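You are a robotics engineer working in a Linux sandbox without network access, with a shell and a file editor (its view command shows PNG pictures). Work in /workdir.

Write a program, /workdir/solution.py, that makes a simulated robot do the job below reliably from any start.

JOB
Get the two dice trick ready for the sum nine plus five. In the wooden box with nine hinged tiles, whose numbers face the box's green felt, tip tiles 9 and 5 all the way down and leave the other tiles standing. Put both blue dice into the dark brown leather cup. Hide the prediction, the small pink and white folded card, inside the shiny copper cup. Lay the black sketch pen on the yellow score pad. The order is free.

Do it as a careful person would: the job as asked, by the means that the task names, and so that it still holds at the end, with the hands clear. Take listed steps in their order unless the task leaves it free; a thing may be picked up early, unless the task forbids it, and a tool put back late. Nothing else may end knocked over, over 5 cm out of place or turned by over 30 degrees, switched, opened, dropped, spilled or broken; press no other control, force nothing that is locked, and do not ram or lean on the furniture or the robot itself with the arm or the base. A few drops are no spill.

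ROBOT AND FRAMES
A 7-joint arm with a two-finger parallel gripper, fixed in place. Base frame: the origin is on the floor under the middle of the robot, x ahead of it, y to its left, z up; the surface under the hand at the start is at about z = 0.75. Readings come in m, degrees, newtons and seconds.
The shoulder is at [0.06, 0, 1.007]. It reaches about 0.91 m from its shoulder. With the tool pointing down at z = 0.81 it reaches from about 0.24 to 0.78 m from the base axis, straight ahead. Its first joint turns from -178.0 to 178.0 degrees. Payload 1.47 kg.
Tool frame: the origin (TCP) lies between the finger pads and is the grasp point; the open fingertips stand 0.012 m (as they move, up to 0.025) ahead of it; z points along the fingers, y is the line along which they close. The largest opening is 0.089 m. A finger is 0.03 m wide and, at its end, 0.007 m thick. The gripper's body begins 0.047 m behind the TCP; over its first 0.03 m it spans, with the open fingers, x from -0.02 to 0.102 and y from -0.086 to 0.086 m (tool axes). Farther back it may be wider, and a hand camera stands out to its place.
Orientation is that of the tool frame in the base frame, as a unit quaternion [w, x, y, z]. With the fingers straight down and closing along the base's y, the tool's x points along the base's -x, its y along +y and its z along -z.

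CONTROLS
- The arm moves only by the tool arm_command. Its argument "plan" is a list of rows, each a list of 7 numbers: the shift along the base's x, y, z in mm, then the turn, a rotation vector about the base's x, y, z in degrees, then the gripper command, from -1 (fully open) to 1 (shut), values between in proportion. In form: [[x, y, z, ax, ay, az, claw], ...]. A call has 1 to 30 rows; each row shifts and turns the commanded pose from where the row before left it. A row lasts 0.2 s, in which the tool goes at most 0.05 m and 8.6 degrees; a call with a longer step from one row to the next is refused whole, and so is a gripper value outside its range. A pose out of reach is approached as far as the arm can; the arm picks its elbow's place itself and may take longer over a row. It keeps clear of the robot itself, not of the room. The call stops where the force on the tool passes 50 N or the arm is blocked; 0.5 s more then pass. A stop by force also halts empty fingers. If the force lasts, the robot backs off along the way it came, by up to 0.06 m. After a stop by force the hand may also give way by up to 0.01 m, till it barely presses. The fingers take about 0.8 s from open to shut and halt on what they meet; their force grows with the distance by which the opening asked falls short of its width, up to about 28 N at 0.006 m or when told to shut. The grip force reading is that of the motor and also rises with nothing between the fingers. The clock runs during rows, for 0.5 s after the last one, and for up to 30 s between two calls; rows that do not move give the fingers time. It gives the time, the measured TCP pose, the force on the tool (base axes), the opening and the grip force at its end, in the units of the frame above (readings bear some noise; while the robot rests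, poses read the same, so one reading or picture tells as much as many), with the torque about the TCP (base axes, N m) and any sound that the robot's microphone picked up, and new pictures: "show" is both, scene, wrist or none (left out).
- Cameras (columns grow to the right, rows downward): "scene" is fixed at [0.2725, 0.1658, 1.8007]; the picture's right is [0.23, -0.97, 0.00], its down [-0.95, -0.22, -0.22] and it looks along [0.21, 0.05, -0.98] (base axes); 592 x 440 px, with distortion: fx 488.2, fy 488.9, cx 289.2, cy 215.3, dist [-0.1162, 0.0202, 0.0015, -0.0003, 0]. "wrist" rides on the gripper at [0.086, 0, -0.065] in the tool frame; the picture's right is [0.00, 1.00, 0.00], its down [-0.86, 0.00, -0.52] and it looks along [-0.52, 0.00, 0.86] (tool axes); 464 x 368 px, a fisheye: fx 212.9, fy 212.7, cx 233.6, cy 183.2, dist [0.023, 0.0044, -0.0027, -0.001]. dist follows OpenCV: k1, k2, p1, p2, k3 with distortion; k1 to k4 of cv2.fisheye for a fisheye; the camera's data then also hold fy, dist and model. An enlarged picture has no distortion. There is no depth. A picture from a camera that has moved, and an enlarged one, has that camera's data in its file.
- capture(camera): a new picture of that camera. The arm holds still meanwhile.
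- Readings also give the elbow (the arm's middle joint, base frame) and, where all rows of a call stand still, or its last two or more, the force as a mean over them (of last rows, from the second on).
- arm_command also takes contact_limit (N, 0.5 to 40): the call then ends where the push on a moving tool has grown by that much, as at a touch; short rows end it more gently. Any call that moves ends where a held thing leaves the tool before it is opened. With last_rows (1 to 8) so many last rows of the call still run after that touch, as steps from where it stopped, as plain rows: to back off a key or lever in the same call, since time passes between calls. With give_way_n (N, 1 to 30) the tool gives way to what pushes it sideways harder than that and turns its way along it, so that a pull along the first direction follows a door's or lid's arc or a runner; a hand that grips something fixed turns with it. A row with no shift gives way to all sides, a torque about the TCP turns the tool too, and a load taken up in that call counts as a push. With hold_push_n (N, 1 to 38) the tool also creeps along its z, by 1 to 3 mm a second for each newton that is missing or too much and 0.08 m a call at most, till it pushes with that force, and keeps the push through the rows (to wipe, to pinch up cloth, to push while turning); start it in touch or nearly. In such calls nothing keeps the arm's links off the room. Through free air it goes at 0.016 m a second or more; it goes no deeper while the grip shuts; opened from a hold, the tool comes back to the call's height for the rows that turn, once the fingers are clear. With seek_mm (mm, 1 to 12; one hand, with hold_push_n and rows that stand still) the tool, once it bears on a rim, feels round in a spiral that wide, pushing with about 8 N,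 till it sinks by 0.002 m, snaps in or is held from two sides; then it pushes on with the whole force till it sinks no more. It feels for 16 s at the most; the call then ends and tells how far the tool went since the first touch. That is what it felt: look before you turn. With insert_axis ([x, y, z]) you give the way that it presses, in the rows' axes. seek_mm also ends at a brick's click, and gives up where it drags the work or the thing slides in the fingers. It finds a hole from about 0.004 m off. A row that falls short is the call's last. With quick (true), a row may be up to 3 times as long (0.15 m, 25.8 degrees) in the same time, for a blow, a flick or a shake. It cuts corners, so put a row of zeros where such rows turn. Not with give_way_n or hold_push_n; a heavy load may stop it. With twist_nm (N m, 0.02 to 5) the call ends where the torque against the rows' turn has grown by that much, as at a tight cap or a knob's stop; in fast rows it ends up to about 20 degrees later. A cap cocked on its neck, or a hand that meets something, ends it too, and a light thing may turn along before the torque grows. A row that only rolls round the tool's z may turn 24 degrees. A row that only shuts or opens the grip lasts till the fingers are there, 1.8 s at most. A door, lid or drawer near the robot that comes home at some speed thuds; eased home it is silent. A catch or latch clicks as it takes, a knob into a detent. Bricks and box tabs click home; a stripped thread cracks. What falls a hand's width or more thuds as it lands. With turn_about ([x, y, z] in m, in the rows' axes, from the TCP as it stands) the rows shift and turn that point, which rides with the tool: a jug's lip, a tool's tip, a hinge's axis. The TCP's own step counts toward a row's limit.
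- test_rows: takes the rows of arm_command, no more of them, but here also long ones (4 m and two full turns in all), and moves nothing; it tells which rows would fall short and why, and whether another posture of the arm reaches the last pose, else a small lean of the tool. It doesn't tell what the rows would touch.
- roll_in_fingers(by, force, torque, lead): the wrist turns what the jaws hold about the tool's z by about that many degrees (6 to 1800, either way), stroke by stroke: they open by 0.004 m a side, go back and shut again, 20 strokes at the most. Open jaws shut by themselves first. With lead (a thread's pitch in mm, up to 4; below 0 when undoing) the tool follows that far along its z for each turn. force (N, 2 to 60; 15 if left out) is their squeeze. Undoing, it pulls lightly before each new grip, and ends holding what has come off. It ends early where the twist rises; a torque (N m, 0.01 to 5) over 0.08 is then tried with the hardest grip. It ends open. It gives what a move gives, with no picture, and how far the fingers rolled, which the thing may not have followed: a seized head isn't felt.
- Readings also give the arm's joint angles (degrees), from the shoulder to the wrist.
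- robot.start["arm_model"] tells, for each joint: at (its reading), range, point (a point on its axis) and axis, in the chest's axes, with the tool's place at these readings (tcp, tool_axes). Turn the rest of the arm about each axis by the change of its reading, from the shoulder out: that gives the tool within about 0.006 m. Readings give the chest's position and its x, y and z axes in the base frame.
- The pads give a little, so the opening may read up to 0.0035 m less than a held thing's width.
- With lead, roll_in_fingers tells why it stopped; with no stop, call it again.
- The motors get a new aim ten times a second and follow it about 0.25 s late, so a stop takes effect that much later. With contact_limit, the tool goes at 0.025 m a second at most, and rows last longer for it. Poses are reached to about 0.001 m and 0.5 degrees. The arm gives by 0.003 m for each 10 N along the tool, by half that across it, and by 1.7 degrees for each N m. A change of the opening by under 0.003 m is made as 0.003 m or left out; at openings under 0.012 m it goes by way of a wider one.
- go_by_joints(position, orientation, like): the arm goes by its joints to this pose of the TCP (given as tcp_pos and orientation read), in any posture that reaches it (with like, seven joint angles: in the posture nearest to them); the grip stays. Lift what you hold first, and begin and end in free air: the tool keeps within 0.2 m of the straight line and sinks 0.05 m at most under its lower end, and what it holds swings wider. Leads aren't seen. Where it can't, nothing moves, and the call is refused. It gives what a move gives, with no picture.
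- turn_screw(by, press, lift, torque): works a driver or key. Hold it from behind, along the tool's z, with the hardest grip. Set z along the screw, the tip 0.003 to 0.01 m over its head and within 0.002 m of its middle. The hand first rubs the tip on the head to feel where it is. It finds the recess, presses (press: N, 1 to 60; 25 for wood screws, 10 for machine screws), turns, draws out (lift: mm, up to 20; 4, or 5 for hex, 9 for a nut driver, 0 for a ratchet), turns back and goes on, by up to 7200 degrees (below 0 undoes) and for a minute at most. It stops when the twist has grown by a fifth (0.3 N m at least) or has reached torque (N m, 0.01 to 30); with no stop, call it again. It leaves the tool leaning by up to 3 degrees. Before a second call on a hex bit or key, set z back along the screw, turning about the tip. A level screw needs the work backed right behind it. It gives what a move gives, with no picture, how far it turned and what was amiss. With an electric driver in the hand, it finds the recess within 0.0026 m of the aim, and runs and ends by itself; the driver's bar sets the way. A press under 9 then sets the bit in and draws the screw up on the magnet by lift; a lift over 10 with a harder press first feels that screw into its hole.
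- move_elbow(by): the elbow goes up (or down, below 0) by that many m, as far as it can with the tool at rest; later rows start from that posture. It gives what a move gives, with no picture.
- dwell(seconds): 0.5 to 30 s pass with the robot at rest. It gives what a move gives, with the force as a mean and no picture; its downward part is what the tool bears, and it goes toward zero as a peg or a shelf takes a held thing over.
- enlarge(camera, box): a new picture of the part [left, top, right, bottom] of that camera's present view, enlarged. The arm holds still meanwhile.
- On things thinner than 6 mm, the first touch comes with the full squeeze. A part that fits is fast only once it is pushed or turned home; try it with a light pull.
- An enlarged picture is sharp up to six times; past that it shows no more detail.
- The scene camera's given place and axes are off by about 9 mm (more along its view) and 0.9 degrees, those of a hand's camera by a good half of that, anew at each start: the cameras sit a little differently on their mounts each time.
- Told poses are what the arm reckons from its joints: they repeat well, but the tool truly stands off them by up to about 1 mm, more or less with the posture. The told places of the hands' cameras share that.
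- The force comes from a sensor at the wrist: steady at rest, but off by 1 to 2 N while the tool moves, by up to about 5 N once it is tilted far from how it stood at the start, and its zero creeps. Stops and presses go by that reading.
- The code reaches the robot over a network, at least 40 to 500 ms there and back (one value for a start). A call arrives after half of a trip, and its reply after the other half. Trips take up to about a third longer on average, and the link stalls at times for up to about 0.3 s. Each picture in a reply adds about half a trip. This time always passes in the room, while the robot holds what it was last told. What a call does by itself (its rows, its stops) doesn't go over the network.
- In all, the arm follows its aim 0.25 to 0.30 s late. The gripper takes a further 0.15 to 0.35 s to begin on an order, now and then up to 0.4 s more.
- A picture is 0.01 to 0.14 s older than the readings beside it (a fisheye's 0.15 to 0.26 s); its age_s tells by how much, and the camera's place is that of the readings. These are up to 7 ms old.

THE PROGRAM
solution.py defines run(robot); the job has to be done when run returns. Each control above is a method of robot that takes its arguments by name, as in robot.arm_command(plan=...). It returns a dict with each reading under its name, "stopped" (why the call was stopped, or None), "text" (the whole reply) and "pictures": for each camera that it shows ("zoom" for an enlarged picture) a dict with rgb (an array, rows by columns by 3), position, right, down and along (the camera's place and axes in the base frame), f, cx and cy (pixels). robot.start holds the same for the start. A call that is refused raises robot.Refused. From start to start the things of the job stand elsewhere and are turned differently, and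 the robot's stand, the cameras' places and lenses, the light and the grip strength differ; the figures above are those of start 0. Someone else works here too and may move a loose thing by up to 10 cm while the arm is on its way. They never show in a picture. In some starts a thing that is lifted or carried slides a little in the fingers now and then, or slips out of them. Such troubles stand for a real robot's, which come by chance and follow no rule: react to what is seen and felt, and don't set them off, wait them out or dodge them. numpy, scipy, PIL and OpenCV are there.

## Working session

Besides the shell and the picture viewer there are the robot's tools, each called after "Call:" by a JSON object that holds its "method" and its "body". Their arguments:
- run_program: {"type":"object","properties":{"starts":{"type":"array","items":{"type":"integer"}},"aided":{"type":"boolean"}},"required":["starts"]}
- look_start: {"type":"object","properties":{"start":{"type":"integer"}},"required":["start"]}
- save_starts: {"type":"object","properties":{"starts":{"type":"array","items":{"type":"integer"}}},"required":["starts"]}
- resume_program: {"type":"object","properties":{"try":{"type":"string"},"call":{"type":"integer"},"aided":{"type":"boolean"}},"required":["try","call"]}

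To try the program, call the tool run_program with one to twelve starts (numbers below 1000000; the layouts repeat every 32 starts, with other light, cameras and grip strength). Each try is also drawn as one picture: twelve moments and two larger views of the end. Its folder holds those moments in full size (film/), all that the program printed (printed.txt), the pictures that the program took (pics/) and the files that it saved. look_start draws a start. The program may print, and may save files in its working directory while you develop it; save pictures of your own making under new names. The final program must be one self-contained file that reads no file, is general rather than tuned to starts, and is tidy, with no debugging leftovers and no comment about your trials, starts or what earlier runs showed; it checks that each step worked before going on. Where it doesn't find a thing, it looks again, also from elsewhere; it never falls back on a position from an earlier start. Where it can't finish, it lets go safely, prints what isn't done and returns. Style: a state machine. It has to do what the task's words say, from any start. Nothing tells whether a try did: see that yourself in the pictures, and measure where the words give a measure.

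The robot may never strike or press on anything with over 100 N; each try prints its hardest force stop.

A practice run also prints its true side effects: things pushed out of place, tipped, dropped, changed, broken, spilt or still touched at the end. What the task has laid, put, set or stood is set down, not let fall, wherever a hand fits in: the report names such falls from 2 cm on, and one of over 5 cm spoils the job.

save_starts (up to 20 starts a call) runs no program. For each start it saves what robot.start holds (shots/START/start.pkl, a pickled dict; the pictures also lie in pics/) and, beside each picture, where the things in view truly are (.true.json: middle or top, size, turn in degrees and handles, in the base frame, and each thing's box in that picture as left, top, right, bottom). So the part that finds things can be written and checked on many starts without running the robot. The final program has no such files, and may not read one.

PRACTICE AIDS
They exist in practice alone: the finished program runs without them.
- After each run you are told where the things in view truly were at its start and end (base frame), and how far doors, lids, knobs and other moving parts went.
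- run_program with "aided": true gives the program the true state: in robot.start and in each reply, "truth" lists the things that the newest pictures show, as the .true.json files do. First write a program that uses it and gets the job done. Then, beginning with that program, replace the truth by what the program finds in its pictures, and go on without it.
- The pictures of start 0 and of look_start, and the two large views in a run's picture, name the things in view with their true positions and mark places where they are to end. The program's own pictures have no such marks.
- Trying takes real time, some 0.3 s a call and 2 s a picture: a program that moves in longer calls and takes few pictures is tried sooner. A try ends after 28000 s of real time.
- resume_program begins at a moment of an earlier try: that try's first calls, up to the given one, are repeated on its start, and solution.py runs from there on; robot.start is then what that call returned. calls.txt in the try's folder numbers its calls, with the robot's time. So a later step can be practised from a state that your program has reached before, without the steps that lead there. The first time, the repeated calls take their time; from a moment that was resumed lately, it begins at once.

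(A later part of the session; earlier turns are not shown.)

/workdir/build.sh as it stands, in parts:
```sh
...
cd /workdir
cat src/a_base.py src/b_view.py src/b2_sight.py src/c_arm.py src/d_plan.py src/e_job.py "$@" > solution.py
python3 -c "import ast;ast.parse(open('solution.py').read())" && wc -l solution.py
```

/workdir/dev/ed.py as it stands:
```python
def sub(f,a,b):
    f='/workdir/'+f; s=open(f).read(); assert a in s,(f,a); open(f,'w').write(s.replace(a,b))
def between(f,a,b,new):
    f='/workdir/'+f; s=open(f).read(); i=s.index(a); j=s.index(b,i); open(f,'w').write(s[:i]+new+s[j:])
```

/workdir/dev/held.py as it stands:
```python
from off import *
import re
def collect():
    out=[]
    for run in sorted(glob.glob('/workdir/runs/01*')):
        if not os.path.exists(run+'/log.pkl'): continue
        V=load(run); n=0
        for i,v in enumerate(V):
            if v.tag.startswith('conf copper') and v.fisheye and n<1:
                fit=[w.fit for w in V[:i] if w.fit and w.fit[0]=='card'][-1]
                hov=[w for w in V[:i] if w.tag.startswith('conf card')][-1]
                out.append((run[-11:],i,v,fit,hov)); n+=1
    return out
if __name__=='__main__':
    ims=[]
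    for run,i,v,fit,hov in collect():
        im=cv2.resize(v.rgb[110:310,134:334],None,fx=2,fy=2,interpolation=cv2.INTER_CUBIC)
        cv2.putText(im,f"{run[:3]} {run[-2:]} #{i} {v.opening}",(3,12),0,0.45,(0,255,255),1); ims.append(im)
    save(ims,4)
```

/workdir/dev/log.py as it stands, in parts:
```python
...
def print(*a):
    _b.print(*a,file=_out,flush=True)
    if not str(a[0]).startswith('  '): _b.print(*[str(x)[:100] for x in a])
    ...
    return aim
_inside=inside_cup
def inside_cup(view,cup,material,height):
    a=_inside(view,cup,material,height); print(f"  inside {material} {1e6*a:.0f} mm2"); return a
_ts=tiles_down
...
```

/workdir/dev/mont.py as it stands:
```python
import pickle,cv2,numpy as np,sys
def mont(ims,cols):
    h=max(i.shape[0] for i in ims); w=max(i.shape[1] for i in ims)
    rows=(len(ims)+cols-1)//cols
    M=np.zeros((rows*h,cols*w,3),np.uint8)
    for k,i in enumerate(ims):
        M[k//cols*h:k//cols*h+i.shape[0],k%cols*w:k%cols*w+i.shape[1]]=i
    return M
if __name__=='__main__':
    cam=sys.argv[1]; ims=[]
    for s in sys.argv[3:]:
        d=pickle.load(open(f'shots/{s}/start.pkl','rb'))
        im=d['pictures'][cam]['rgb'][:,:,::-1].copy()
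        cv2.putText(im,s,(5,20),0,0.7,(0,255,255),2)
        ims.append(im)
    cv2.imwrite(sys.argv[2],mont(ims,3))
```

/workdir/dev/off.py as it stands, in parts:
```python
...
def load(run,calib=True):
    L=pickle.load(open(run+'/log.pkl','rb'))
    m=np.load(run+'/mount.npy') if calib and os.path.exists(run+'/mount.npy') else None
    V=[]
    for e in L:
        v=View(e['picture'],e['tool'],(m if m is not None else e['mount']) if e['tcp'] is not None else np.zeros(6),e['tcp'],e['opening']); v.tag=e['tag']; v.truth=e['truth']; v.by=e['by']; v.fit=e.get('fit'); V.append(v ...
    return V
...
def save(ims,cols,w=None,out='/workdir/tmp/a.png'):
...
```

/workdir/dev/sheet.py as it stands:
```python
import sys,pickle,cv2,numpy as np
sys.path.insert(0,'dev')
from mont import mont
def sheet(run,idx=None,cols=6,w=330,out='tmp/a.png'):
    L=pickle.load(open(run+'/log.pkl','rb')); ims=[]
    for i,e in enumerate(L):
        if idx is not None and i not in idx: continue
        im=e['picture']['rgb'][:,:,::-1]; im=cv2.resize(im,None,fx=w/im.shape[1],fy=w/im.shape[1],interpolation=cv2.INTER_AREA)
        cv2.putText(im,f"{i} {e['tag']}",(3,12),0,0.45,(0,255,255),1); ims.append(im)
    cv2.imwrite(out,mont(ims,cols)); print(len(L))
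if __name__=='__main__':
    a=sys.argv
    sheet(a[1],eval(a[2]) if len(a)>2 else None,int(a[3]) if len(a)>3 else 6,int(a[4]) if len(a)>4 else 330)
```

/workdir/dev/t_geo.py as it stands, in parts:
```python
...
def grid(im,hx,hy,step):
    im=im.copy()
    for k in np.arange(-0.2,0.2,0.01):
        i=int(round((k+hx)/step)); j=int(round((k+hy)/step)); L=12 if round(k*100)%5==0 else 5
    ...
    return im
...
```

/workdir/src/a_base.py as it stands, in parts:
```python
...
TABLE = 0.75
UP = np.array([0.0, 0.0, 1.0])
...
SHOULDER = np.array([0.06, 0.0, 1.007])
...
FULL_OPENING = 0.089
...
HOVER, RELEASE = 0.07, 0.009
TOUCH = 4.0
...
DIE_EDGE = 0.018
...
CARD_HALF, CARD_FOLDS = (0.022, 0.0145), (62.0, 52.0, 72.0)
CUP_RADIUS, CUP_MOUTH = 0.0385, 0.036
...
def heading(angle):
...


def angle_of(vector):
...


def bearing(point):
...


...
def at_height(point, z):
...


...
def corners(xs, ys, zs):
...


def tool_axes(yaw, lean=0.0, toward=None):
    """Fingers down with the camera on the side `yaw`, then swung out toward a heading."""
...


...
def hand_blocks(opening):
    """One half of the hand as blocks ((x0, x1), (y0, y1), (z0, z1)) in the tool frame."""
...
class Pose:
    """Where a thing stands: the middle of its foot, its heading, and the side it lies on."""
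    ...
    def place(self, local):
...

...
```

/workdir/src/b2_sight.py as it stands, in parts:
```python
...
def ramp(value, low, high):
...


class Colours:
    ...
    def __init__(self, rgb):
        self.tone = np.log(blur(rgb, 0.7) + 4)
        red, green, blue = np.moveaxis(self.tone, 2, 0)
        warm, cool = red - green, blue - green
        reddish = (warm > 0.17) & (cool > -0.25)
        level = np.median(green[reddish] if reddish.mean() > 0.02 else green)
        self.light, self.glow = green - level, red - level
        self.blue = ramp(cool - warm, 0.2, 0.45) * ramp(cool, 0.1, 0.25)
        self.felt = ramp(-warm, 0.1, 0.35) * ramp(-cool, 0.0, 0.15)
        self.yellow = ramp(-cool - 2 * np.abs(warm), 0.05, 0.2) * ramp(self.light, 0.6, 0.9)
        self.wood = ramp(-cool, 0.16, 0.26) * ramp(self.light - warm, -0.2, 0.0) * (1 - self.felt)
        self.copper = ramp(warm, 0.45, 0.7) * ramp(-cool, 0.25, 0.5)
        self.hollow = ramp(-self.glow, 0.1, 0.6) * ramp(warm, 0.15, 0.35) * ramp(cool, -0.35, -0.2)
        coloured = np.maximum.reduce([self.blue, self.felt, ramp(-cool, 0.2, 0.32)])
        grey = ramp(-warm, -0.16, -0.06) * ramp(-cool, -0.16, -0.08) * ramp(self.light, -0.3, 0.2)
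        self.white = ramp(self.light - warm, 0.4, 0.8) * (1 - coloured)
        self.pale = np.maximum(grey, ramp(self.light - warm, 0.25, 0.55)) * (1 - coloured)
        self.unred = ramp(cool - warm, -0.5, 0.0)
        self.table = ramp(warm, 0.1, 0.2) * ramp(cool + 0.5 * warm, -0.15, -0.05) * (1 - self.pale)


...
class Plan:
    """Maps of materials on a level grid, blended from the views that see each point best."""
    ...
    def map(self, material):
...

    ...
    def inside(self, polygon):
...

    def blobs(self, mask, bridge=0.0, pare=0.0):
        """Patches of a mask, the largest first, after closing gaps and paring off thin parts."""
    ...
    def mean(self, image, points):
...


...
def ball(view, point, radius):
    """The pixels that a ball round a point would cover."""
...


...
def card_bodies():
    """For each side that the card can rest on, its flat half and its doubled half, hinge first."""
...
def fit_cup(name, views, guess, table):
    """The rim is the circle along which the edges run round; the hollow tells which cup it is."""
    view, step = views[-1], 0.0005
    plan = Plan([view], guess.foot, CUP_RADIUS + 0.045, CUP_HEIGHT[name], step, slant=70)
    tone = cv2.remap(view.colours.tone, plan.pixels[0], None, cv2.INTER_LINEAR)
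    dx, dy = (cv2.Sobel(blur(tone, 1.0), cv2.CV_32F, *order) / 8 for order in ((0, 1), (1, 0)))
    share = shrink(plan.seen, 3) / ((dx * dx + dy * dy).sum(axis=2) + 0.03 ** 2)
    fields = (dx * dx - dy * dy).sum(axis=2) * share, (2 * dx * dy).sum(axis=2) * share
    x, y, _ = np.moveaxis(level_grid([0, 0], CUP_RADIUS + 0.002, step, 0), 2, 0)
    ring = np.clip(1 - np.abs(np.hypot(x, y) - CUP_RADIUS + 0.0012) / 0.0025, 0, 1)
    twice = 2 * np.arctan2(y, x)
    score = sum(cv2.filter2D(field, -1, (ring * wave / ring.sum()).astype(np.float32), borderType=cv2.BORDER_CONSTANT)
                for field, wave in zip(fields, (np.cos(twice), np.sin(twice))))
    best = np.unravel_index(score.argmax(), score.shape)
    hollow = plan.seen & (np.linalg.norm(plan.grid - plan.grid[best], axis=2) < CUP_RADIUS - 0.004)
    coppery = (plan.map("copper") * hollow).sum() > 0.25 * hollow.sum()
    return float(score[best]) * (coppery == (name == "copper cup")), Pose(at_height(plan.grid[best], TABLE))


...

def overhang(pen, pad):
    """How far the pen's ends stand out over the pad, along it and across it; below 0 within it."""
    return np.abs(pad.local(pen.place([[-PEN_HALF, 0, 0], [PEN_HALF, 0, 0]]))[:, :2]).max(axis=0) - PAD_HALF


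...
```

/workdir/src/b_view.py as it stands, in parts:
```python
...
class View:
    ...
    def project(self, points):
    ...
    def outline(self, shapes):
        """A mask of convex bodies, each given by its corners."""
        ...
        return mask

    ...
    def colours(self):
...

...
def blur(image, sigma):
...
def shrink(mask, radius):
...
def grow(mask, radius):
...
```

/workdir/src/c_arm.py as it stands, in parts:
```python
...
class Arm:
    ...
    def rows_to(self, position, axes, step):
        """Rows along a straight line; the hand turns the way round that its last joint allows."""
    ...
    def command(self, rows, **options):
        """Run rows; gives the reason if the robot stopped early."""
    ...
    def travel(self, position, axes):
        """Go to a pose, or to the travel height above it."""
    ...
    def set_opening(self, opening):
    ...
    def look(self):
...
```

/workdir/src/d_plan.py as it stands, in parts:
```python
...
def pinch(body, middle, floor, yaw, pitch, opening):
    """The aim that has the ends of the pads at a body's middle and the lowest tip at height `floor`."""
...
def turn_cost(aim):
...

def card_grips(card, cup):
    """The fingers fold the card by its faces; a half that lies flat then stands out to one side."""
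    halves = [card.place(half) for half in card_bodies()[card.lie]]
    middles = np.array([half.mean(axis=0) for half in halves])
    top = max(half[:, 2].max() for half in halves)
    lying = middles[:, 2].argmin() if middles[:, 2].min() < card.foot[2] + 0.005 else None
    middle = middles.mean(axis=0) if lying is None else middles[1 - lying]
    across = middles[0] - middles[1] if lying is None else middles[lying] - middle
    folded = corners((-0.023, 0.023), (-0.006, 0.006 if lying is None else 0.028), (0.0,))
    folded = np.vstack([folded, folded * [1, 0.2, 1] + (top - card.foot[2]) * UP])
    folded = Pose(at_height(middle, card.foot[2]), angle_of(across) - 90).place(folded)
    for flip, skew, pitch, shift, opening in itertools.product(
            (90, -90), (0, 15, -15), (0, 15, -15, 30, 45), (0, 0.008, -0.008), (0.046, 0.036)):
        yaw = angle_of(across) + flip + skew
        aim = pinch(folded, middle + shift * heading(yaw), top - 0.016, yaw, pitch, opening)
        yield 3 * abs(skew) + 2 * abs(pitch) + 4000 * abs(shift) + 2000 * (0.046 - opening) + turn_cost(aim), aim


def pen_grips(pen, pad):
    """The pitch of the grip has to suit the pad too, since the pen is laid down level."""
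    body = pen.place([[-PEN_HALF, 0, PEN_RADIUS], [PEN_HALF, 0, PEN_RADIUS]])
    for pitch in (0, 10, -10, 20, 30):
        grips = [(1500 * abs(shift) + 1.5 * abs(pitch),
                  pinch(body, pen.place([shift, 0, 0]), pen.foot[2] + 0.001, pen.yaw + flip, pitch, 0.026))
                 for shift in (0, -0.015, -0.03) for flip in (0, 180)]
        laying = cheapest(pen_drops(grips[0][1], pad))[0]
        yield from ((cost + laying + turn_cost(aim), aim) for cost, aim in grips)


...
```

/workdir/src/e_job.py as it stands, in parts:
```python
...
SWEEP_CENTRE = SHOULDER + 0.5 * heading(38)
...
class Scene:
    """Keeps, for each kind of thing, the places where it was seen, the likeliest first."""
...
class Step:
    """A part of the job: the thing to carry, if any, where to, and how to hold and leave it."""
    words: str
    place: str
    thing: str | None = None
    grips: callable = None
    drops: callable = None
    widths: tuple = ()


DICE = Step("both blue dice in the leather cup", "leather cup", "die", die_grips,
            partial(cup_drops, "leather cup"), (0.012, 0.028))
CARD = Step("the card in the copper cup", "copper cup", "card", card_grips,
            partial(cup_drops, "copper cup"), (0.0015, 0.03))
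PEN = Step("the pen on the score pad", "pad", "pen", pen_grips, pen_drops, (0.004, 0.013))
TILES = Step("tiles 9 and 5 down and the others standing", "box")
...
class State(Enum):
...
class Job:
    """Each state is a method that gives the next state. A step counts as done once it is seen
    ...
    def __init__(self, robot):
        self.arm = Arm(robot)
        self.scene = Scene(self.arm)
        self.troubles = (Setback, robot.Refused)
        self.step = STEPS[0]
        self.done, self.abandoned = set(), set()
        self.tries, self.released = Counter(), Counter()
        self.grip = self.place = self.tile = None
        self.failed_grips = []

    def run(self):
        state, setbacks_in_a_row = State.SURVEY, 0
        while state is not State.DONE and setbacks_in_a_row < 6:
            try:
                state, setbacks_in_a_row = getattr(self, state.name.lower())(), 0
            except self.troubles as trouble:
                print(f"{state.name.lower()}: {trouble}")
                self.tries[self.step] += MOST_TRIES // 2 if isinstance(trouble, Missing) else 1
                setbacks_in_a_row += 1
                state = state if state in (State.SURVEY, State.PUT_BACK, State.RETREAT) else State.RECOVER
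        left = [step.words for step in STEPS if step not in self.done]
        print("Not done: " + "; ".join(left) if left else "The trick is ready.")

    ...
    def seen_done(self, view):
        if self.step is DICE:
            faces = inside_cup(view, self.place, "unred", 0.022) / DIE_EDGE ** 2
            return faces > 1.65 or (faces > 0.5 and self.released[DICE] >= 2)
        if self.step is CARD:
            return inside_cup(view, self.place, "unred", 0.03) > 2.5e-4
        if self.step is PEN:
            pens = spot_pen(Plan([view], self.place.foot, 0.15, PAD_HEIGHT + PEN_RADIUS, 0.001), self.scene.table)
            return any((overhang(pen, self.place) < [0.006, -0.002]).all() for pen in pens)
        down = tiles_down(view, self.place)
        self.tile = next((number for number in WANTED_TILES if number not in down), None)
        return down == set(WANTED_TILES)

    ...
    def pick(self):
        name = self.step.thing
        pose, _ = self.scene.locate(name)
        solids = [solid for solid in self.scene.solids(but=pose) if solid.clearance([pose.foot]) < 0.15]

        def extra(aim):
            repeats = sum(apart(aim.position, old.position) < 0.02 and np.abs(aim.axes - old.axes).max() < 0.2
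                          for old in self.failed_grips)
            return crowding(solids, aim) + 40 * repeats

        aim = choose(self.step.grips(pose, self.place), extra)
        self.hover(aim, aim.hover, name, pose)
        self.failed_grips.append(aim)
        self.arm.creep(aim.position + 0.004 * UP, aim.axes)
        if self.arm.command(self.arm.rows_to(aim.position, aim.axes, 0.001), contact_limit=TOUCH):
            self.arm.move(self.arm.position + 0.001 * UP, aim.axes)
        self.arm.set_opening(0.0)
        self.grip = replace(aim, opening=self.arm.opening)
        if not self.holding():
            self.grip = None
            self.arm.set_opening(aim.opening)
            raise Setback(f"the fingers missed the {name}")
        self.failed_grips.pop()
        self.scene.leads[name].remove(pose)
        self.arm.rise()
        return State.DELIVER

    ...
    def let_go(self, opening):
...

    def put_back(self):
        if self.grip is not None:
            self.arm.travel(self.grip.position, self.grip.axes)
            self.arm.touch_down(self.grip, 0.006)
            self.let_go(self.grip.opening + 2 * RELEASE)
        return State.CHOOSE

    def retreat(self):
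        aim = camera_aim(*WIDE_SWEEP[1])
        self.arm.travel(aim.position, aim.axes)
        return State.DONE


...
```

View /workdir/tmp/a.png

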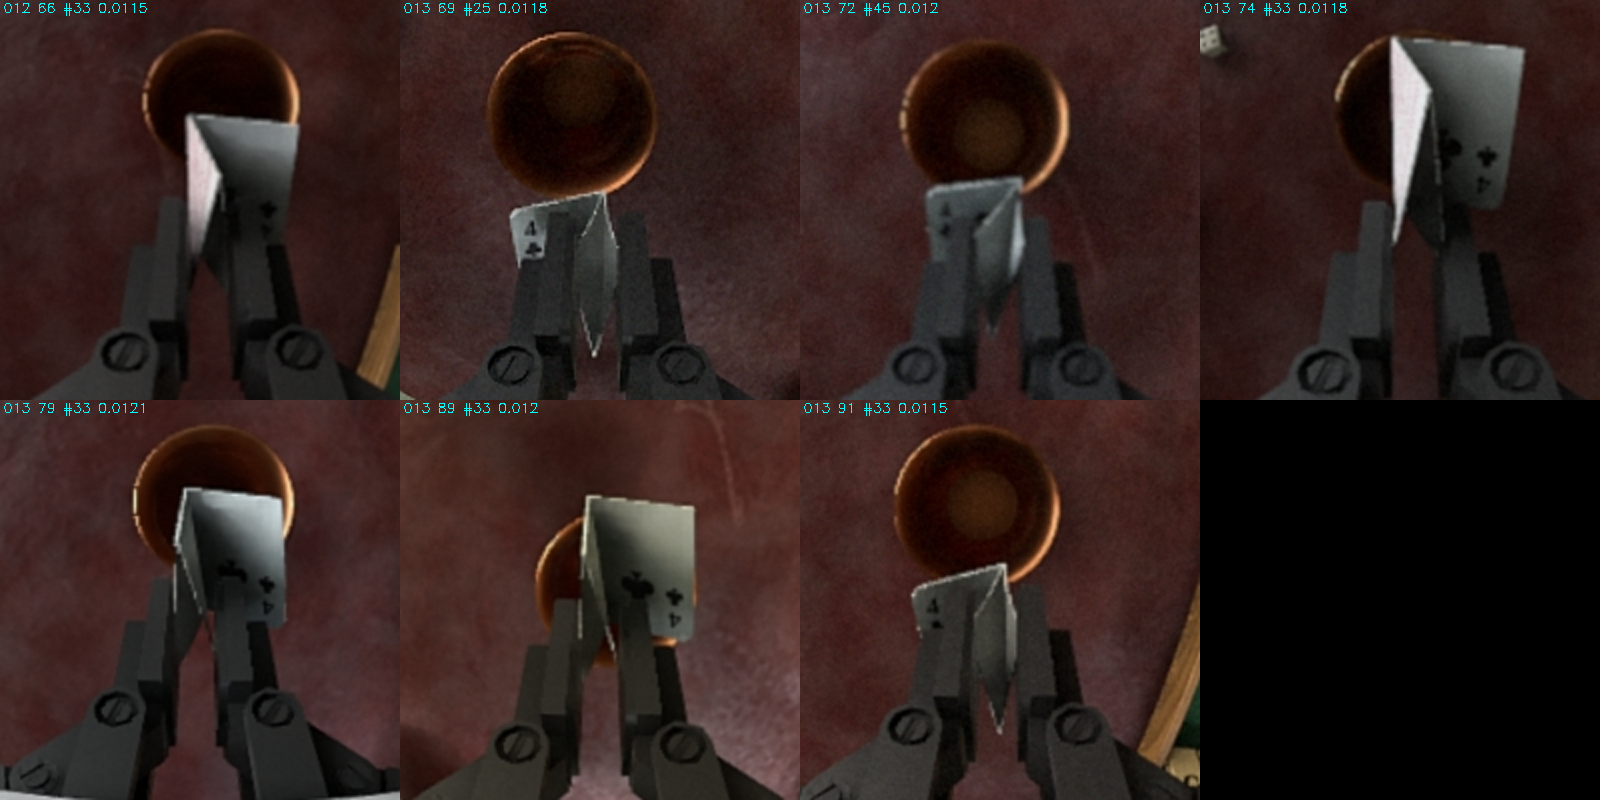

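```bash
cd /workdir/dev; cat > t_held.py <<'E'
from held import *
from scipy.optimize import minimize
ims=[]
for run,i,v,fit,hov in collect():
    pose=Pose(fit[2],fit[3],fit[4])
    halves=[(pose.place(h)-(hov.tcp-HOVER*UP))@hov.tool for h in card_bodies()[pose.lie]]
    pale=cv2.morphologyEx(v.colours.pale,cv2.MORPH_CLOSE,np.ones((5,5),np.uint8))
    blocks=[corners(*(np.linspace(a,b,4) for a,b in block)) for block in hand_blocks(v.opening)[:7]]
    free=v.outline([(b*[1,s,1])@v.tool.T+v.tcp for b in blocks for s in(1,-1)])==0
    light=ramp(v.colours.light,0.0,0.4)*ramp(v.colours.tone[...,1]-v.colours.tone[...,0],-0.25,-0.12)
    light=cv2.morphologyEx(light,cv2.MORPH_CLOSE,np.ones((5,5),np.uint8))
    ev=((2*light*ball(v,v.tcp+0.03*v.tool[:,2],0.05)-1)*free).astype(np.float32); tot=np.maximum(ev,0).sum()
    piv=np.array([0,0,0.02])
    def shapes(p):
        R=Rotation.from_rotvec(np.radians(p[3:]*3)).as_matrix()
        return [(h-piv)@R.T+piv+p[:3]*0.001 for h in halves]
    def cost(p): return -(ev*v.outline([s@v.tool.T+v.tcp for s in shapes(p)])).sum()/tot+1e-4*(p@p)
    best=None
    for x0 in (-10,0,10):
      for r in(-10,0,10):
        p=np.array([x0,0,0,0,r,0.]); c=cost(p)
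        for st in(4,2,1,0.5):
            while True:
                T=[p+s*st*e for e in np.eye(6) for s in(1,-1)]; cs=[cost(t) for t in T]
                if min(cs)>=c: break
                c=min(cs); p=T[int(np.argmin(cs))]
        if best is None or c<best[0]: best=(c,p)
    c,p=best; S=np.vstack(shapes(p)); S0=np.vstack(halves)
    print(run,round(-c,2),round(-cost(np.zeros(6)),2),p[:3],p[3:]*3,'was',np.round(1000*S0.min(0)),np.round(1000*S0.max(0)),'now',np.round(1000*S.min(0)),np.round(1000*S.max(0)))
    im=cv2.resize(v.rgb,None,fx=2,fy=2,interpolation=cv2.INTER_CUBIC)
    for sh,col in((halves,(255,0,0)),(shapes(p),(0,255,0))):
      for s in sh:
        cv2.polylines(im,[cv2.convexHull(np.round(2*v.project(s@v.tool.T+v.tcp)+0.5).astype(np.int32))],True,col,1)
    ims.append(im[220:620,268:668])
save(ims,4)
E
python3 t_held.py
```

```text
012_start66 0.71 0.06 [ 4. -7.  8.] [-24.   12.  -19.5] was [-26. -15.   8.] [26. 34. 36.] now [-16. -13.   8.] [36. 24. 50.]
013_start69 0.75 -0.34 [-14.   -4.5   0. ] [-15.   16.5  21. ] was [-27. -32.   9.] [26. 17. 37.] now [-31. -31.   4.] [16. 19. 46.]
013_start72 0.86 0.53 [-8.  0. 10.] [  3.   24.  -25.5] was [-26. -32.   8.] [26. 16. 36.] now [-35. -27.  13.] [16.  8. 56.]
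013_start74 0.67 -0.26 [16.   2.5  7. ] [-39.   10.5 -43.5] was [-20. -17.   8.] [30. 35. 36.] now [ 1. -6.  6.] [53. 25. 50.]
013_start79 0.45 -0.47 [14.  -2.5 11.5] [-37.5  36.  -18. ] was [-25. -16.   9.] [27. 33. 37.] now [-5. -7.  4.] [46. 25. 56.]
013_start89 0.42 -0.42 [ 4. 15. 13.] [ 12.  12. -42.] was [-27. -16.   9.] [26. 33. 36.] now [-14.   0.  22.] [36. 34. 57.]
013_start91 0.77 -0.03 [-11.5  -7.5   3. ] [-19.5   0.   27. ] was [-26. -31.   9.] [26. 17. 36.] now [-33. -34.   8.] [13. 17. 49.]
```

View /workdir/tmp/a.png

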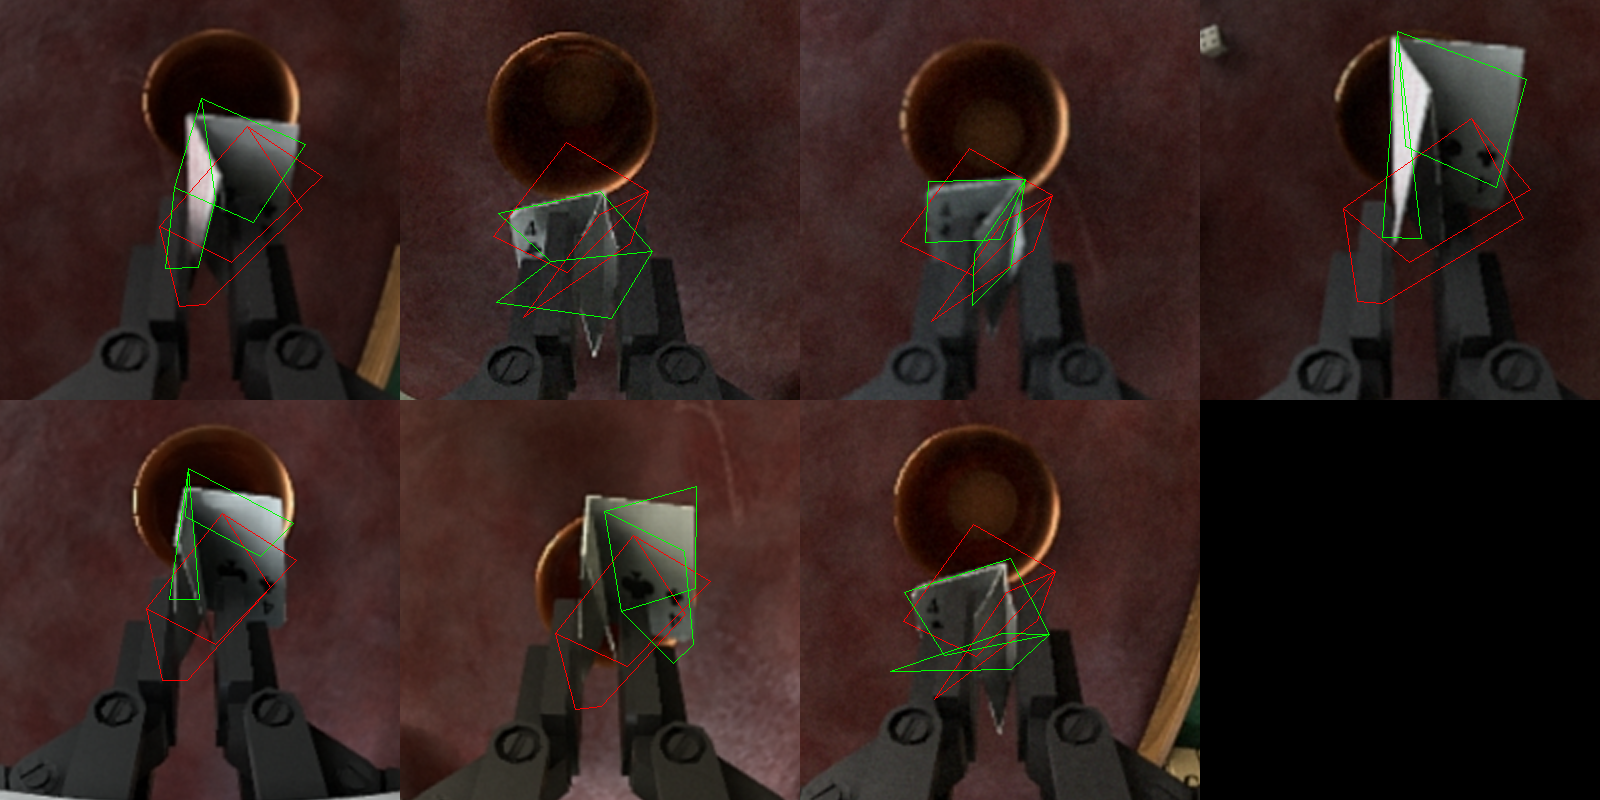

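```bash
cd /workdir/dev; cat > t_lies.py <<'E'
from off import *
np.set_printoptions(precision=1,suppress=True,linewidth=200)
for k,(a,b) in enumerate(card_bodies()):
    print(k,'flat',(1000*a).round(0).tolist(),'\n   dbl',(1000*b[2:]).round(0).tolist())
E
python3 t_lies.py; cat exp1.py | head -60; cat ed.py
```

```text
0 flat [[-24.0, -11.0, 0.0], [20.0, -11.0, 0.0], [-24.0, 18.0, 0.0], [20.0, 18.0, 0.0]] 
   dbl [[-24.0, 2.0, 26.0], [20.0, 7.0, 23.0], [20.0, -2.0, 28.0]]
1 flat [[-24.0, 11.0, 0.0], [20.0, 11.0, 0.0], [-24.0, 2.0, 28.0], [20.0, 2.0, 28.0]] 
   dbl [[-24.0, -18.0, 5.0], [20.0, -17.0, 10.0], [20.0, -18.0, 0.0]]
2 flat [[8.0, -11.0, 0.0], [8.0, -11.0, 44.0], [8.0, 18.0, 0.0], [8.0, 18.0, 44.0]] 
   dbl [[-18.0, 2.0, 0.0], [-15.0, 7.0, 44.0], [-20.0, -2.0, 44.0]]
3 flat [[-24.0, -2.0, 26.0], [20.0, -2.0, 26.0], [-24.0, -15.0, 0.0], [20.0, -15.0, 0.0]] 
   dbl [[-24.0, 15.0, 3.0], [20.0, 11.0, 0.0], [20.0, 19.0, 6.0]]
4 flat [[-24.0, 7.0, 29.0], [20.0, 6.0, 29.0], [-25.0, -18.0, 15.0], [19.0, -20.0, 15.0]] 
   dbl [[-24.0, 7.0, 0.0], [20.0, 1.0, 0.0], [20.0, 11.0, 0.0]]
5 flat [[-8.0, -11.0, 44.0], [-8.0, -11.0, 0.0], [-8.0, 18.0, 44.0], [-8.0, 18.0, 0.0]] 
   dbl [[18.0, 2.0, 44.0], [15.0, 7.0, 0.0], [20.0, -2.0, 0.0]]

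def run(robot):
    a=Arm(robot)
    box=Pose(np.array([0.5867-0.0015,0.3751,0.75]),45)
    a.set_opening(0.0)
    def state():
        r=robot.capture(camera='wrist'); T={t['name'].split()[1]:t['now'] for t in r['truth'] if 'now' in t}
        return [T.get(k) for k in('four','five','six')]
    axes=tool_axes(45,0)
    P=lambda h,x,off:box.place(tile_point(5,0,h)+[x,off,0])-axes@[0.015,0,fingertip(0)]
    a.travel(P(.039,-.029,0),axes); a.move(P(.039,-.029,0),axes,0.02)
    for x in(-0.004,0.0,0.003,0.006,0.01):
        a.move(P(.039,x,0),axes,0.004); print('push',x,state())
    for h in(0.034,0.039,0.042):
      for off in(-0.008,-0.006,-0.004,-0.002,0.002,0.004,0.006,0.008):
        a.move(P(h,-.027,0),axes,0.01); a.move(P(h,-.027,off),axes,0.01); o=[]
        for x in(-0.004,0.003,0.010):
            a.move(P(h,x,off),axes,0.004); s=state(); o.append((s[0],s[2]))
            if max(s[0] or 0,s[2] or 0)>3: break
        print(h,off,o,np.round(1000*box.local(a.position),1)[1:])
    a.rise()
def sub(f,a,b):
    f='/workdir/'+f; s=open(f).read(); assert a in s,(f,a); open(f,'w').write(s.replace(a,b))
def between(f,a,b,new):
    f='/workdir/'+f; s=open(f).read(); i=s.index(a); j=s.index(b,i); open(f,'w').write(s[:i]+new+s[j:])
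```

```bash
cd /workdir/dev; cat > p1.py <<'E'
from ed import *
S='src/b2_sight.py'; J='src/e_job.py'; P='src/d_plan.py'; A='src/c_arm.py'
sub(S,"        self.unred = ramp(cool - warm, -0.5, 0.0)\n","        self.unred = ramp(blur(rgb, 1.2) @ np.float32([-0.72, 0.5, 0.5]), 0.0, 5.0)\n")
sub(S,"""    hollow = plan.seen & (np.linalg.norm(plan.grid - plan.grid[best], axis=2) < CUP_RADIUS - 0.004)
""","""    hollow = np.linalg.norm(plan.grid - plan.grid[best], axis=2) < CUP_RADIUS - 0.004
    hollow &= plan.seen & (plan.map("unred") < 0.5)
""")
between(S,"def inside_cup","def overhang",'''def contents(view, cup, height):
    """The area within a cup that is neither red nor copper, measured at this height."""
    plan = Plan([view], cup.foot, CUP_RADIUS, height, 0.0005)
    within = np.linalg.norm((plan.grid - cup.foot)[..., :2], axis=2) < CUP_RADIUS - 0.007
    return sum(blob.area for blob in plan.blobs((plan.map("unred") > 0.5) & within, bridge=0.001, pare=0.0005))


''')
between(P,"def card_grips","def pen_grips",'''def card_grips(card, cup):
    """The fingers take a half that sticks up by its faces, or else both halves from outside."""
    halves = [card.place(half) for half in card_bodies()[card.lie]]
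    body, hinge = np.vstack(halves), halves[0][:2].mean(axis=0)
    along = (halves[0][1] - hinge) / CARD_HALF[0]
    wings = [half[2:].mean(axis=0) - hinge for half in halves]
    low, high = sorted((wing - (wing @ along) * along for wing in wings), key=lambda wing: wing[2])
    top = body[:, 2].max()
    if high[2] > 0.02:
        middle, across, floor, wide = hinge + 0.6 * high, angle_of(low), top - 0.016, 0.042
        held = corners((-0.023, 0.023), (-0.006, 0.028), (0.0,))
        held = np.vstack([held, held * [1, 0.2, 1] + (top - card.foot[2]) * UP])
        body = Pose(at_height(middle, card.foot[2]), across - 90).place(held)
    else:
        middle, across, floor, wide = hinge + 0.35 * (low + high), angle_of(high - low), top - 0.025, 0.054
    for flip, skew, pitch, shift, narrower in itertools.product(
            (90, -90), (0, 15, -15), (0, 15, -15, 30, 45), (0, 0.008, -0.008), (0, 0.01)):
        yaw = across + flip + skew
        aim = pinch(body, middle + shift * heading(yaw), floor, yaw, pitch, wide - narrower)
        yield 3 * abs(skew) + 2 * abs(pitch) + 4000 * abs(shift) + 2000 * narrower + turn_cost(aim), aim


''')
sub(J,"(0.0015, 0.03))","(0.0006, 0.04))")
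between(J,"        if self.step is DICE:\n            faces","        if self.step is PEN:\n            pens",'''        if self.lifted[self.step] < self.step.count:
            return False
        if self.step is DICE:
            faces = contents(view, self.place, 0.022) / DIE_EDGE ** 2
            return faces > 1.25 or (faces > 0.4 and self.released[DICE] >= 2)
        if self.step is CARD:
            return contents(view, self.place, 0.04) > 3e-5
''')
sub(J,"    widths: tuple = ()\n","    widths: tuple = ()\n    count: int = 0\n")
sub(J,"(0.012, 0.028))","(0.012, 0.028), 2)")
sub(J,"(0.0006, 0.04))","(0.0006, 0.04), 1)")
sub(J,"(0.004, 0.013))","(0.004, 0.013), 1)")
sub(J,"self.tries, self.released = Counter(), Counter()","self.tries, self.lifted, self.released = Counter(), Counter(), Counter()")
sub(J,"        self.scene.leads[name].remove(pose)\n","        self.lifted[self.step] += 1\n        self.scene.leads[name].remove(pose)\n")
between(J,"    def put_back(self):","    def retreat",'''    def put_back(self):
        """Lower the thing where it came from until it touches, and let go."""
        grip = self.grip
        self.arm.travel(grip.position, grip.axes)
        self.arm.command(self.arm.rows_to(grip.position - 0.004 * UP, grip.axes, 0.003), contact_limit=TOUCH / 2)
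        self.let_go(grip.opening + RELEASE)
        return State.CHOOSE

''')
sub(J,"state = state if state in (State.SURVEY, State.PUT_BACK, State.RETREAT) else State.RECOVER","state = state if state in (State.SURVEY, State.RETREAT) else State.RECOVER")
sub('dev/log.py','''_inside=inside_cup
def inside_cup(view,cup,material,height):
    a=_inside(view,cup,material,height); print(f"  inside {material} {1e6*a:.0f} mm2"); return a''','''_inside=contents
def contents(view,cup,height):
    a=_inside(view,cup,height); print(f"  inside unred {1e6*a:.0f} mm2"); return a''')
E
python3 p1.py; cat > drop.py <<'E'

# ---- drop experiment
import random as _r
_r.seed(1)
STEPS=(WHAT,)
_sv2=Scene.survey
def _survey2(self):
    keep=[]; sw=self.sweep
    def sweep(p): v=sw(p); keep.extend(v); return v
    self.sweep=sweep; _sv2(self); del self.sweep
    plan=Plan(keep,SWEEP_CENTRE,0.7,0.0,0.004)
    m=shrink(grow(plan.map('table')>0.5,2),2)&plan.inside(self.table)
    d=cv2.distanceTransform(m.astype(np.uint8),cv2.DIST_L2,5)*0.004
    r=np.linalg.norm(plan.grid[...,:2]-SHOULDER[:2],axis=2); d[(r<0.35)|(r>0.62)]=0
    self.free=plan.grid[np.unravel_index(d.argmax(),d.shape)]; print('spot',self.free,d.max())
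Scene.survey=_survey2
_deliver=Job.deliver
def deliver(self):
    if self.released['x']<DROPS:
        self.released['x']+=1
        p=self.scene.free; self.arm.travel(at_height(p,TABLE+_r.uniform(0.15,0.2)),tool_axes(bearing(p)+_r.uniform(-60,60),_r.uniform(0,30)))
        name='held'; self.arm.look(); print('  held',self.arm.opening)
        self.arm.set_opening(0.05); self.grip=None; self.tries.clear(); self.arm.set_opening(FULL_OPENING)
        self.scene.leads[self.step.thing].insert(0,Pose(at_height(self.arm.position,TABLE),lie=None if self.step is CARD else 0))
        return State.PICK
    return _deliver(self)
Job.deliver=deliver
E
cd ..; (echo; echo "WHAT=CARD; DROPS=12") > tmp/cfg.py; ./build.sh dev/log.py tmp/cfg.py dev/drop.py
```

```text
1432 solution.py
```

Call:
{"method": "run_program", "body": {"starts": [89], "aided": true}}

```text
start 89: the program ran to its end; ended at 760 s after 395 calls; force stops 0; side effects: none; picture: runs/014_start89/film.png
truly, at the start (base frame, m): number nine tile middle [0.491, 0.446, 0.789], turned to -0.0 degrees (shut 0.0, open 118.0); number five tile middle [0.575, 0.363, 0.789], turned to -0.0 degrees (shut 0.0, open 118.0); blue die middle [0.548, 0.257, 0.759], turned -39.0 degrees; dice cup middle [0.162, 0.557, 0.794], turned 33.0 degrees; blue die middle [0.343, 0.419, 0.759], turned 130.0 degrees; folded card middle [0.494, 0.317, 0.75], turned -145.0 degrees; conjuring cup middle [0.428, 0.794, 0.79], turned -155.0 degrees; black sketch pen middle [0.304, 0.325, 0.755], turned -40.0 degrees; score pad middle [0.74, -0.087, 0.754], turned 122.0 degrees
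truly, at the end (base frame, m): number nine tile middle [0.491, 0.446, 0.789], turned to -0.0 degrees (shut 0.0, open 118.0); number five tile middle [0.575, 0.363, 0.789], turned to -0.0 degrees (shut 0.0, open 118.0); blue die middle [0.548, 0.257, 0.759], turned -39.0 degrees; dice cup middle [0.16, 0.555, 0.794], turned 30.0 degrees; blue die middle [0.343, 0.419, 0.759], turned 130.0 degrees; folded card middle [0.208, 0.564, 0.764], turned 62.0 degrees; conjuring cup middle [0.428, 0.794, 0.79], turned -155.0 degrees; black sketch pen middle [0.304, 0.325, 0.755], turned -40.0 degrees; score pad middle [0.74, -0.087, 0.754], turned 122.0 degrees; number eight tile middle [0.512, 0.425, 0.789], turned to -0.0 degrees (shut 0.0, open 118.0); number seven tile middle [0.533, 0.405, 0.789], turned to -0.0 degrees (shut 0.0, open 118.0); number six tile middle [0.554, 0.384, 0.789], turned to -0.0 degrees (shut 0.0, open 118.0); number four tile middle [0.595, 0.342, 0.789], turned to -0.0 degrees (shut 0.0, open 118.0); number tile box middle [0.622, 0.41, 0.768], turned 135.0 degrees; number three tile middle [0.616, 0.321, 0.789], turned to -0.0 degrees (shut 0.0, open 118.0); pen cap middle [0.261, 0.362, 0.755], turned -40.0 degrees
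truly, parts that move: number nine tile turns from 0 (shut) to 118 (open) degrees: -0 at the start, -0 to -0 on the way, -0 at the end; number five tile turns from 0 (shut) to 118 (open) degrees: -0 at the start, -0 to -0 on the way, -0 at the end; number eight tile turns from 0 (shut) to 118 (open) degrees: -0 at the start, -0 to -0 on the way, -0 at the end; number seven tile turns from 0 (shut) to 118 (open) degrees: -0 at the start, -0 to -0 on the way, -0 at the end; number six tile turns from 0 (shut) to 118 (open) degrees: -0 at the start, -0 to -0 on the way, -0 at the end; folded card leaf turns from -50 (shut) to 120 (open) degrees: 0.3 at the start, -19.7 to 5.8 on the way, -2.8 at the end; number four tile turns from 0 (shut) to 118 (open) degrees: -0 at the start, -0 to -0 on the way, -0 at the end; number three tile turns from 0 (shut) to 118 (open) degrees: -0 at the start, -0 to -0 on the way, -0 at the end
spot [0.22200538 0.59583074 0.75      ] 0.20142637
pick: stopped in row 4: the force on the tool changed by as much as was asked; the commanded pose no
pick: the card is nowhere to be seen
pick: the card is nowhere to be seen
Not done: the card in the copper cup
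end t 759.5
```

```bash
cd /workdir; cut -c1-150 runs/014_start89/dev.txt | head -70; python3 - <<'E'
import pickle
L=pickle.load(open('runs/014_start89/log.pkl','rb'))
print([i for i,e in enumerate(L) if 'held' in e['tag']])
E
```

```text
  mount [-0.6  0.6 -2.8  7.4  4.  -0.6] {'box': 1, 'pad': 0, 'leather cup': 1, 'copper cup': 1, 'die': 2, 'card': 2, 'pen': 1}
spot [0.22200538 0.59583074 0.75      ] 0.20142637
  #8 t29 examine copper cup 0.93 (0.4264,0.7928,0.750,0d) d2.1
  #12 t38 examine card 0.92 (0.4890,0.3181,0.750,-146d) d0.7
  aim pick cost 0 (extra 0) [0.489  0.322  0.7866] roll 2 lean 0 open 0.042 cpu 0.0
  #14 t50 confirm card 0.92 (0.4889,0.3174,0.750,-146d) d0.7
  shut 0.0116 [0.0, 0.6, 2.7]
  held 0.0116
  [sound] 63.5 ['heard: thud']
  #19 t74 examine card 0.94 (0.2540,0.5803,0.750,105d,lie1) d35.2
  aim pick cost 137 (extra 0) [0.253  0.5706 0.7899] roll -49 lean 45 open 0.042 cpu 0.0
  #21 t91 confirm card 0.95 (0.2548,0.5794,0.750,105d,lie1) d1.1
  shut 0.0104 [0.0, 0.2, 2.4]
  held 0.0104
  [sound] 103.3 ['heard: thud']
  #26 t113 examine card 0.86 (0.2264,0.5550,0.750,70d) d40.9
  aim pick cost 266 (extra 138) [0.2351 0.5611 0.7896] roll 17 lean 15 open 0.032 cpu 0.0
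  #28 t130 confirm card 0.68 (0.2267,0.5543,0.750,70d) d0.7
  shut 0.0108 [0.2, 0.0, 1.5]
  held 0.01
  [sound] 143.2 ['heard: thud']
  #33 t154 examine card 0.91 (0.2307,0.5899,0.750,128d,lie1) d5.4
  aim pick cost 167 (extra 6) [0.2388 0.5765 0.7907] roll -70 lean 30 open 0.032 cpu 0.0
  #35 t164 confirm card 0.95 (0.2308,0.5906,0.750,128d,lie1) d0.7
  shut 0.0136 [-0.2, -0.7, 3.5]
  held 0.0124
  [sound] 176.1 ['heard: thud']
  #40 t187 examine card 0.94 (0.2545,0.5758,0.750,-42d) d38.5
  aim pick cost 33 (extra 0) [0.2531 0.5727 0.7896] roll -67 lean 15 open 0.042 cpu 0.0
  #42 t201 confirm card 0.94 (0.2555,0.5762,0.750,-44d) d1.1
  shut 0.0112 [0.3, 0.3, 0.6]
  held 0.0112
  [sound] 215.7 ['heard: thud']
  #47 t224 examine card 0.94 (0.2023,0.5920,0.750,-138d) d3.6
  aim pick cost 64 (extra 0) [0.2102 0.6034 0.7896] roll 34 lean 15 open 0.042 cpu 0.0
  #49 t237 confirm card 0.92 (0.2020,0.5917,0.750,-138d) d0.5
  shut 0.0124 [0.2, 0.5, -0.2]
  held 0.0124
  [sound] 249.1 ['heard: thud']
  #54 t258 examine card 0.93 (0.2273,0.5914,0.750,-146d) d4.0
  aim pick cost 2 (extra 0) [0.2273 0.5953 0.7866] roll 40 lean 0 open 0.042 cpu 0.0
  #56 t270 confirm card 0.84 (0.2272,0.5907,0.750,-146d) d0.7
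  shut 0.0128 [-0.3, 0.5, 3.3]
  held 0.012
  [sound] 282.6 ['heard: thud']
  #61 t290 examine card 0.76 (0.2092,0.5620,0.750,-164d,lie4) d36.6
  aim pick cost 79 (extra 14) [0.2212 0.5677 0.782 ] roll 60 lean 15 open 0.054 cpu 0.0
  #63 t308 confirm card 0.69 (0.2082,0.5618,0.750,-168d,lie4) d1.0
  shut 0.0288 [-0.1, 0.4, -0.5]
  held 0.0288
  #68 t334 examine card 0.93 (0.2215,0.5899,0.750,-27d) d3.9
  aim pick cost 150 (extra 39) [0.2291 0.5857 0.7896] roll 86 lean 15 open 0.042 cpu 0.0
  #70 t348 confirm card 0.93 (0.2206,0.5904,0.750,-28d) d1.0
  shut 0.0132 [-0.3, -0.3, 3.2]
  held 0.012
  #75 t370 examine card 0.01 (0.2590,0.6237,0.750,-106d,lie2) d47.3
  #79 t391 examine card 0.94 (0.2616,0.6357,0.750,42d) d3.7
  aim pick cost 2 (extra 0) [0.2621 0.6319 0.7866] roll 30 lean 0 open 0.042 cpu 0.0
  #81 t403 confirm card 0.95 (0.2612,0.6354,0.750,42d) d0.5
  shut 0.0124 [0.3, 0.4, 3.1]
  held 0.012
  #86 t425 examine card 0.94 (0.2521,0.5736,0.750,94d,lie1) d37.5
  aim pick cost 167 (extra 30) [0.2493 0.5643 0.7899] roll -38 lean 45 open 0.042 cpu 0.0
  #88 t440 confirm card 0.98 (0.2537,0.5727,0.750,94d,lie1) d1.8
  shut 0.0008 [0.0, 0.6, -0.2]
  held 0.0008
  #93 t463 examine card 0.92 (0.2173,0.5563,0.750,-118d,lie1) d40.0
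  aim pick cost 222 (extra 94) [0.2308 0.5638 0.7896] roll 27 lean 15 open 0.032 cpu 0.0
  #95 t479 confirm card 0.83 (0.2186,0.5556,0.750,-122d,lie1) d1.5
  [stop] 482.7 stopped in row 4: the force on the tool changed by as much as was asked; the commanded pose now lies on the ro [0.2305, 0.5641, 0.8052]
[15, 22, 29, 36, 43, 50, 57, 64, 71, 82, 89]
```

```bash
cd /workdir; cut -c1-250 runs/014_start89/dev.txt | sed -n 70,90p; head -1 runs/013_start89/dev.txt; grep -n "pad" runs/013_start89/dev.txt | head -3; python3 dev/sheet.py runs/014_start89 "[15,22,29,36,43,50,57,64,71,82,89,59,61,63,91,93,94,95,96,97,98,99]" 8 230
```

```text
  [stop] 482.7 stopped in row 4: the force on the tool changed by as much as was asked; the commanded pose now lies on the ro [0.2305, 0.5641, 0.8052] [0.0, 1.0, 0.0] 0.0316
pick: stopped in row 4: the force on the tool changed by as much as was asked; the commanded pose now lies on the row's line, as far along as the tool got
  #97 t489 examine copper cup 0.93 (0.4258,0.7929,0.750,0d) d2.1
  inside unred 0 mm2
  #101 t497 examine card 0.43 (0.2110,0.5654,0.750,54d,lie5) d13.3
  #112 t529 examine card 0.43 (0.2112,0.5654,0.750,52d,lie5) d11.7
  #116 t546 examine card 0.00 (0.3421,0.1625,0.750,135d) d60.0
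  #120 t564 examine card 0.00 (0.3144,0.1778,0.750,45d) d44.0
  #136 t611 examine card 0.45 (0.2243,0.5702,0.750,-118d,lie5) d3.7
  #140 t626 examine card 0.00 (0.2882,0.2047,0.750,-114d,lie5) d62.0
  #144 t647 examine card 0.00 (0.3708,0.1169,0.750,45d) d48.0
pick: the card is nowhere to be seen
  #146 t661 examine copper cup 0.93 (0.4263,0.7928,0.750,0d) d3.5
  inside unred 0 mm2
  #157 t690 examine card 0.41 (0.2244,0.5716,0.750,-111d,lie5) d2.2
  #173 t731 examine card 0.40 (0.2109,0.5654,0.750,54d,lie5) d13.8
  #177 t748 examine card 0.00 (0.3711,0.1169,0.750,45d) d48.0
pick: the card is nowhere to be seen
Not done: the card in the copper cup
end t 759.5
  mount [-0.6  0.6 -2.8  7.4  4.  -0.6] {'box': 1, 'pad': 0, 'leather cup': 1, 'copper cup': 1, 'die': 2, 'card': 2, 'pen': 1}
1:  mount [-0.6  0.6 -2.8  7.4  4.  -0.6] {'box': 1, 'pad': 0, 'leather cup': 1, 'copper cup': 1, 'die': 2, 'card': 2, 'pen': 1}
43:  #121 t391 examine pad 0.78 (0.7380,-0.0869,0.750,-148d) d6.2
49:  #126 t419 confirm pad 0.50 (0.7390,-0.0872,0.750,-148d) d1.1
178
```

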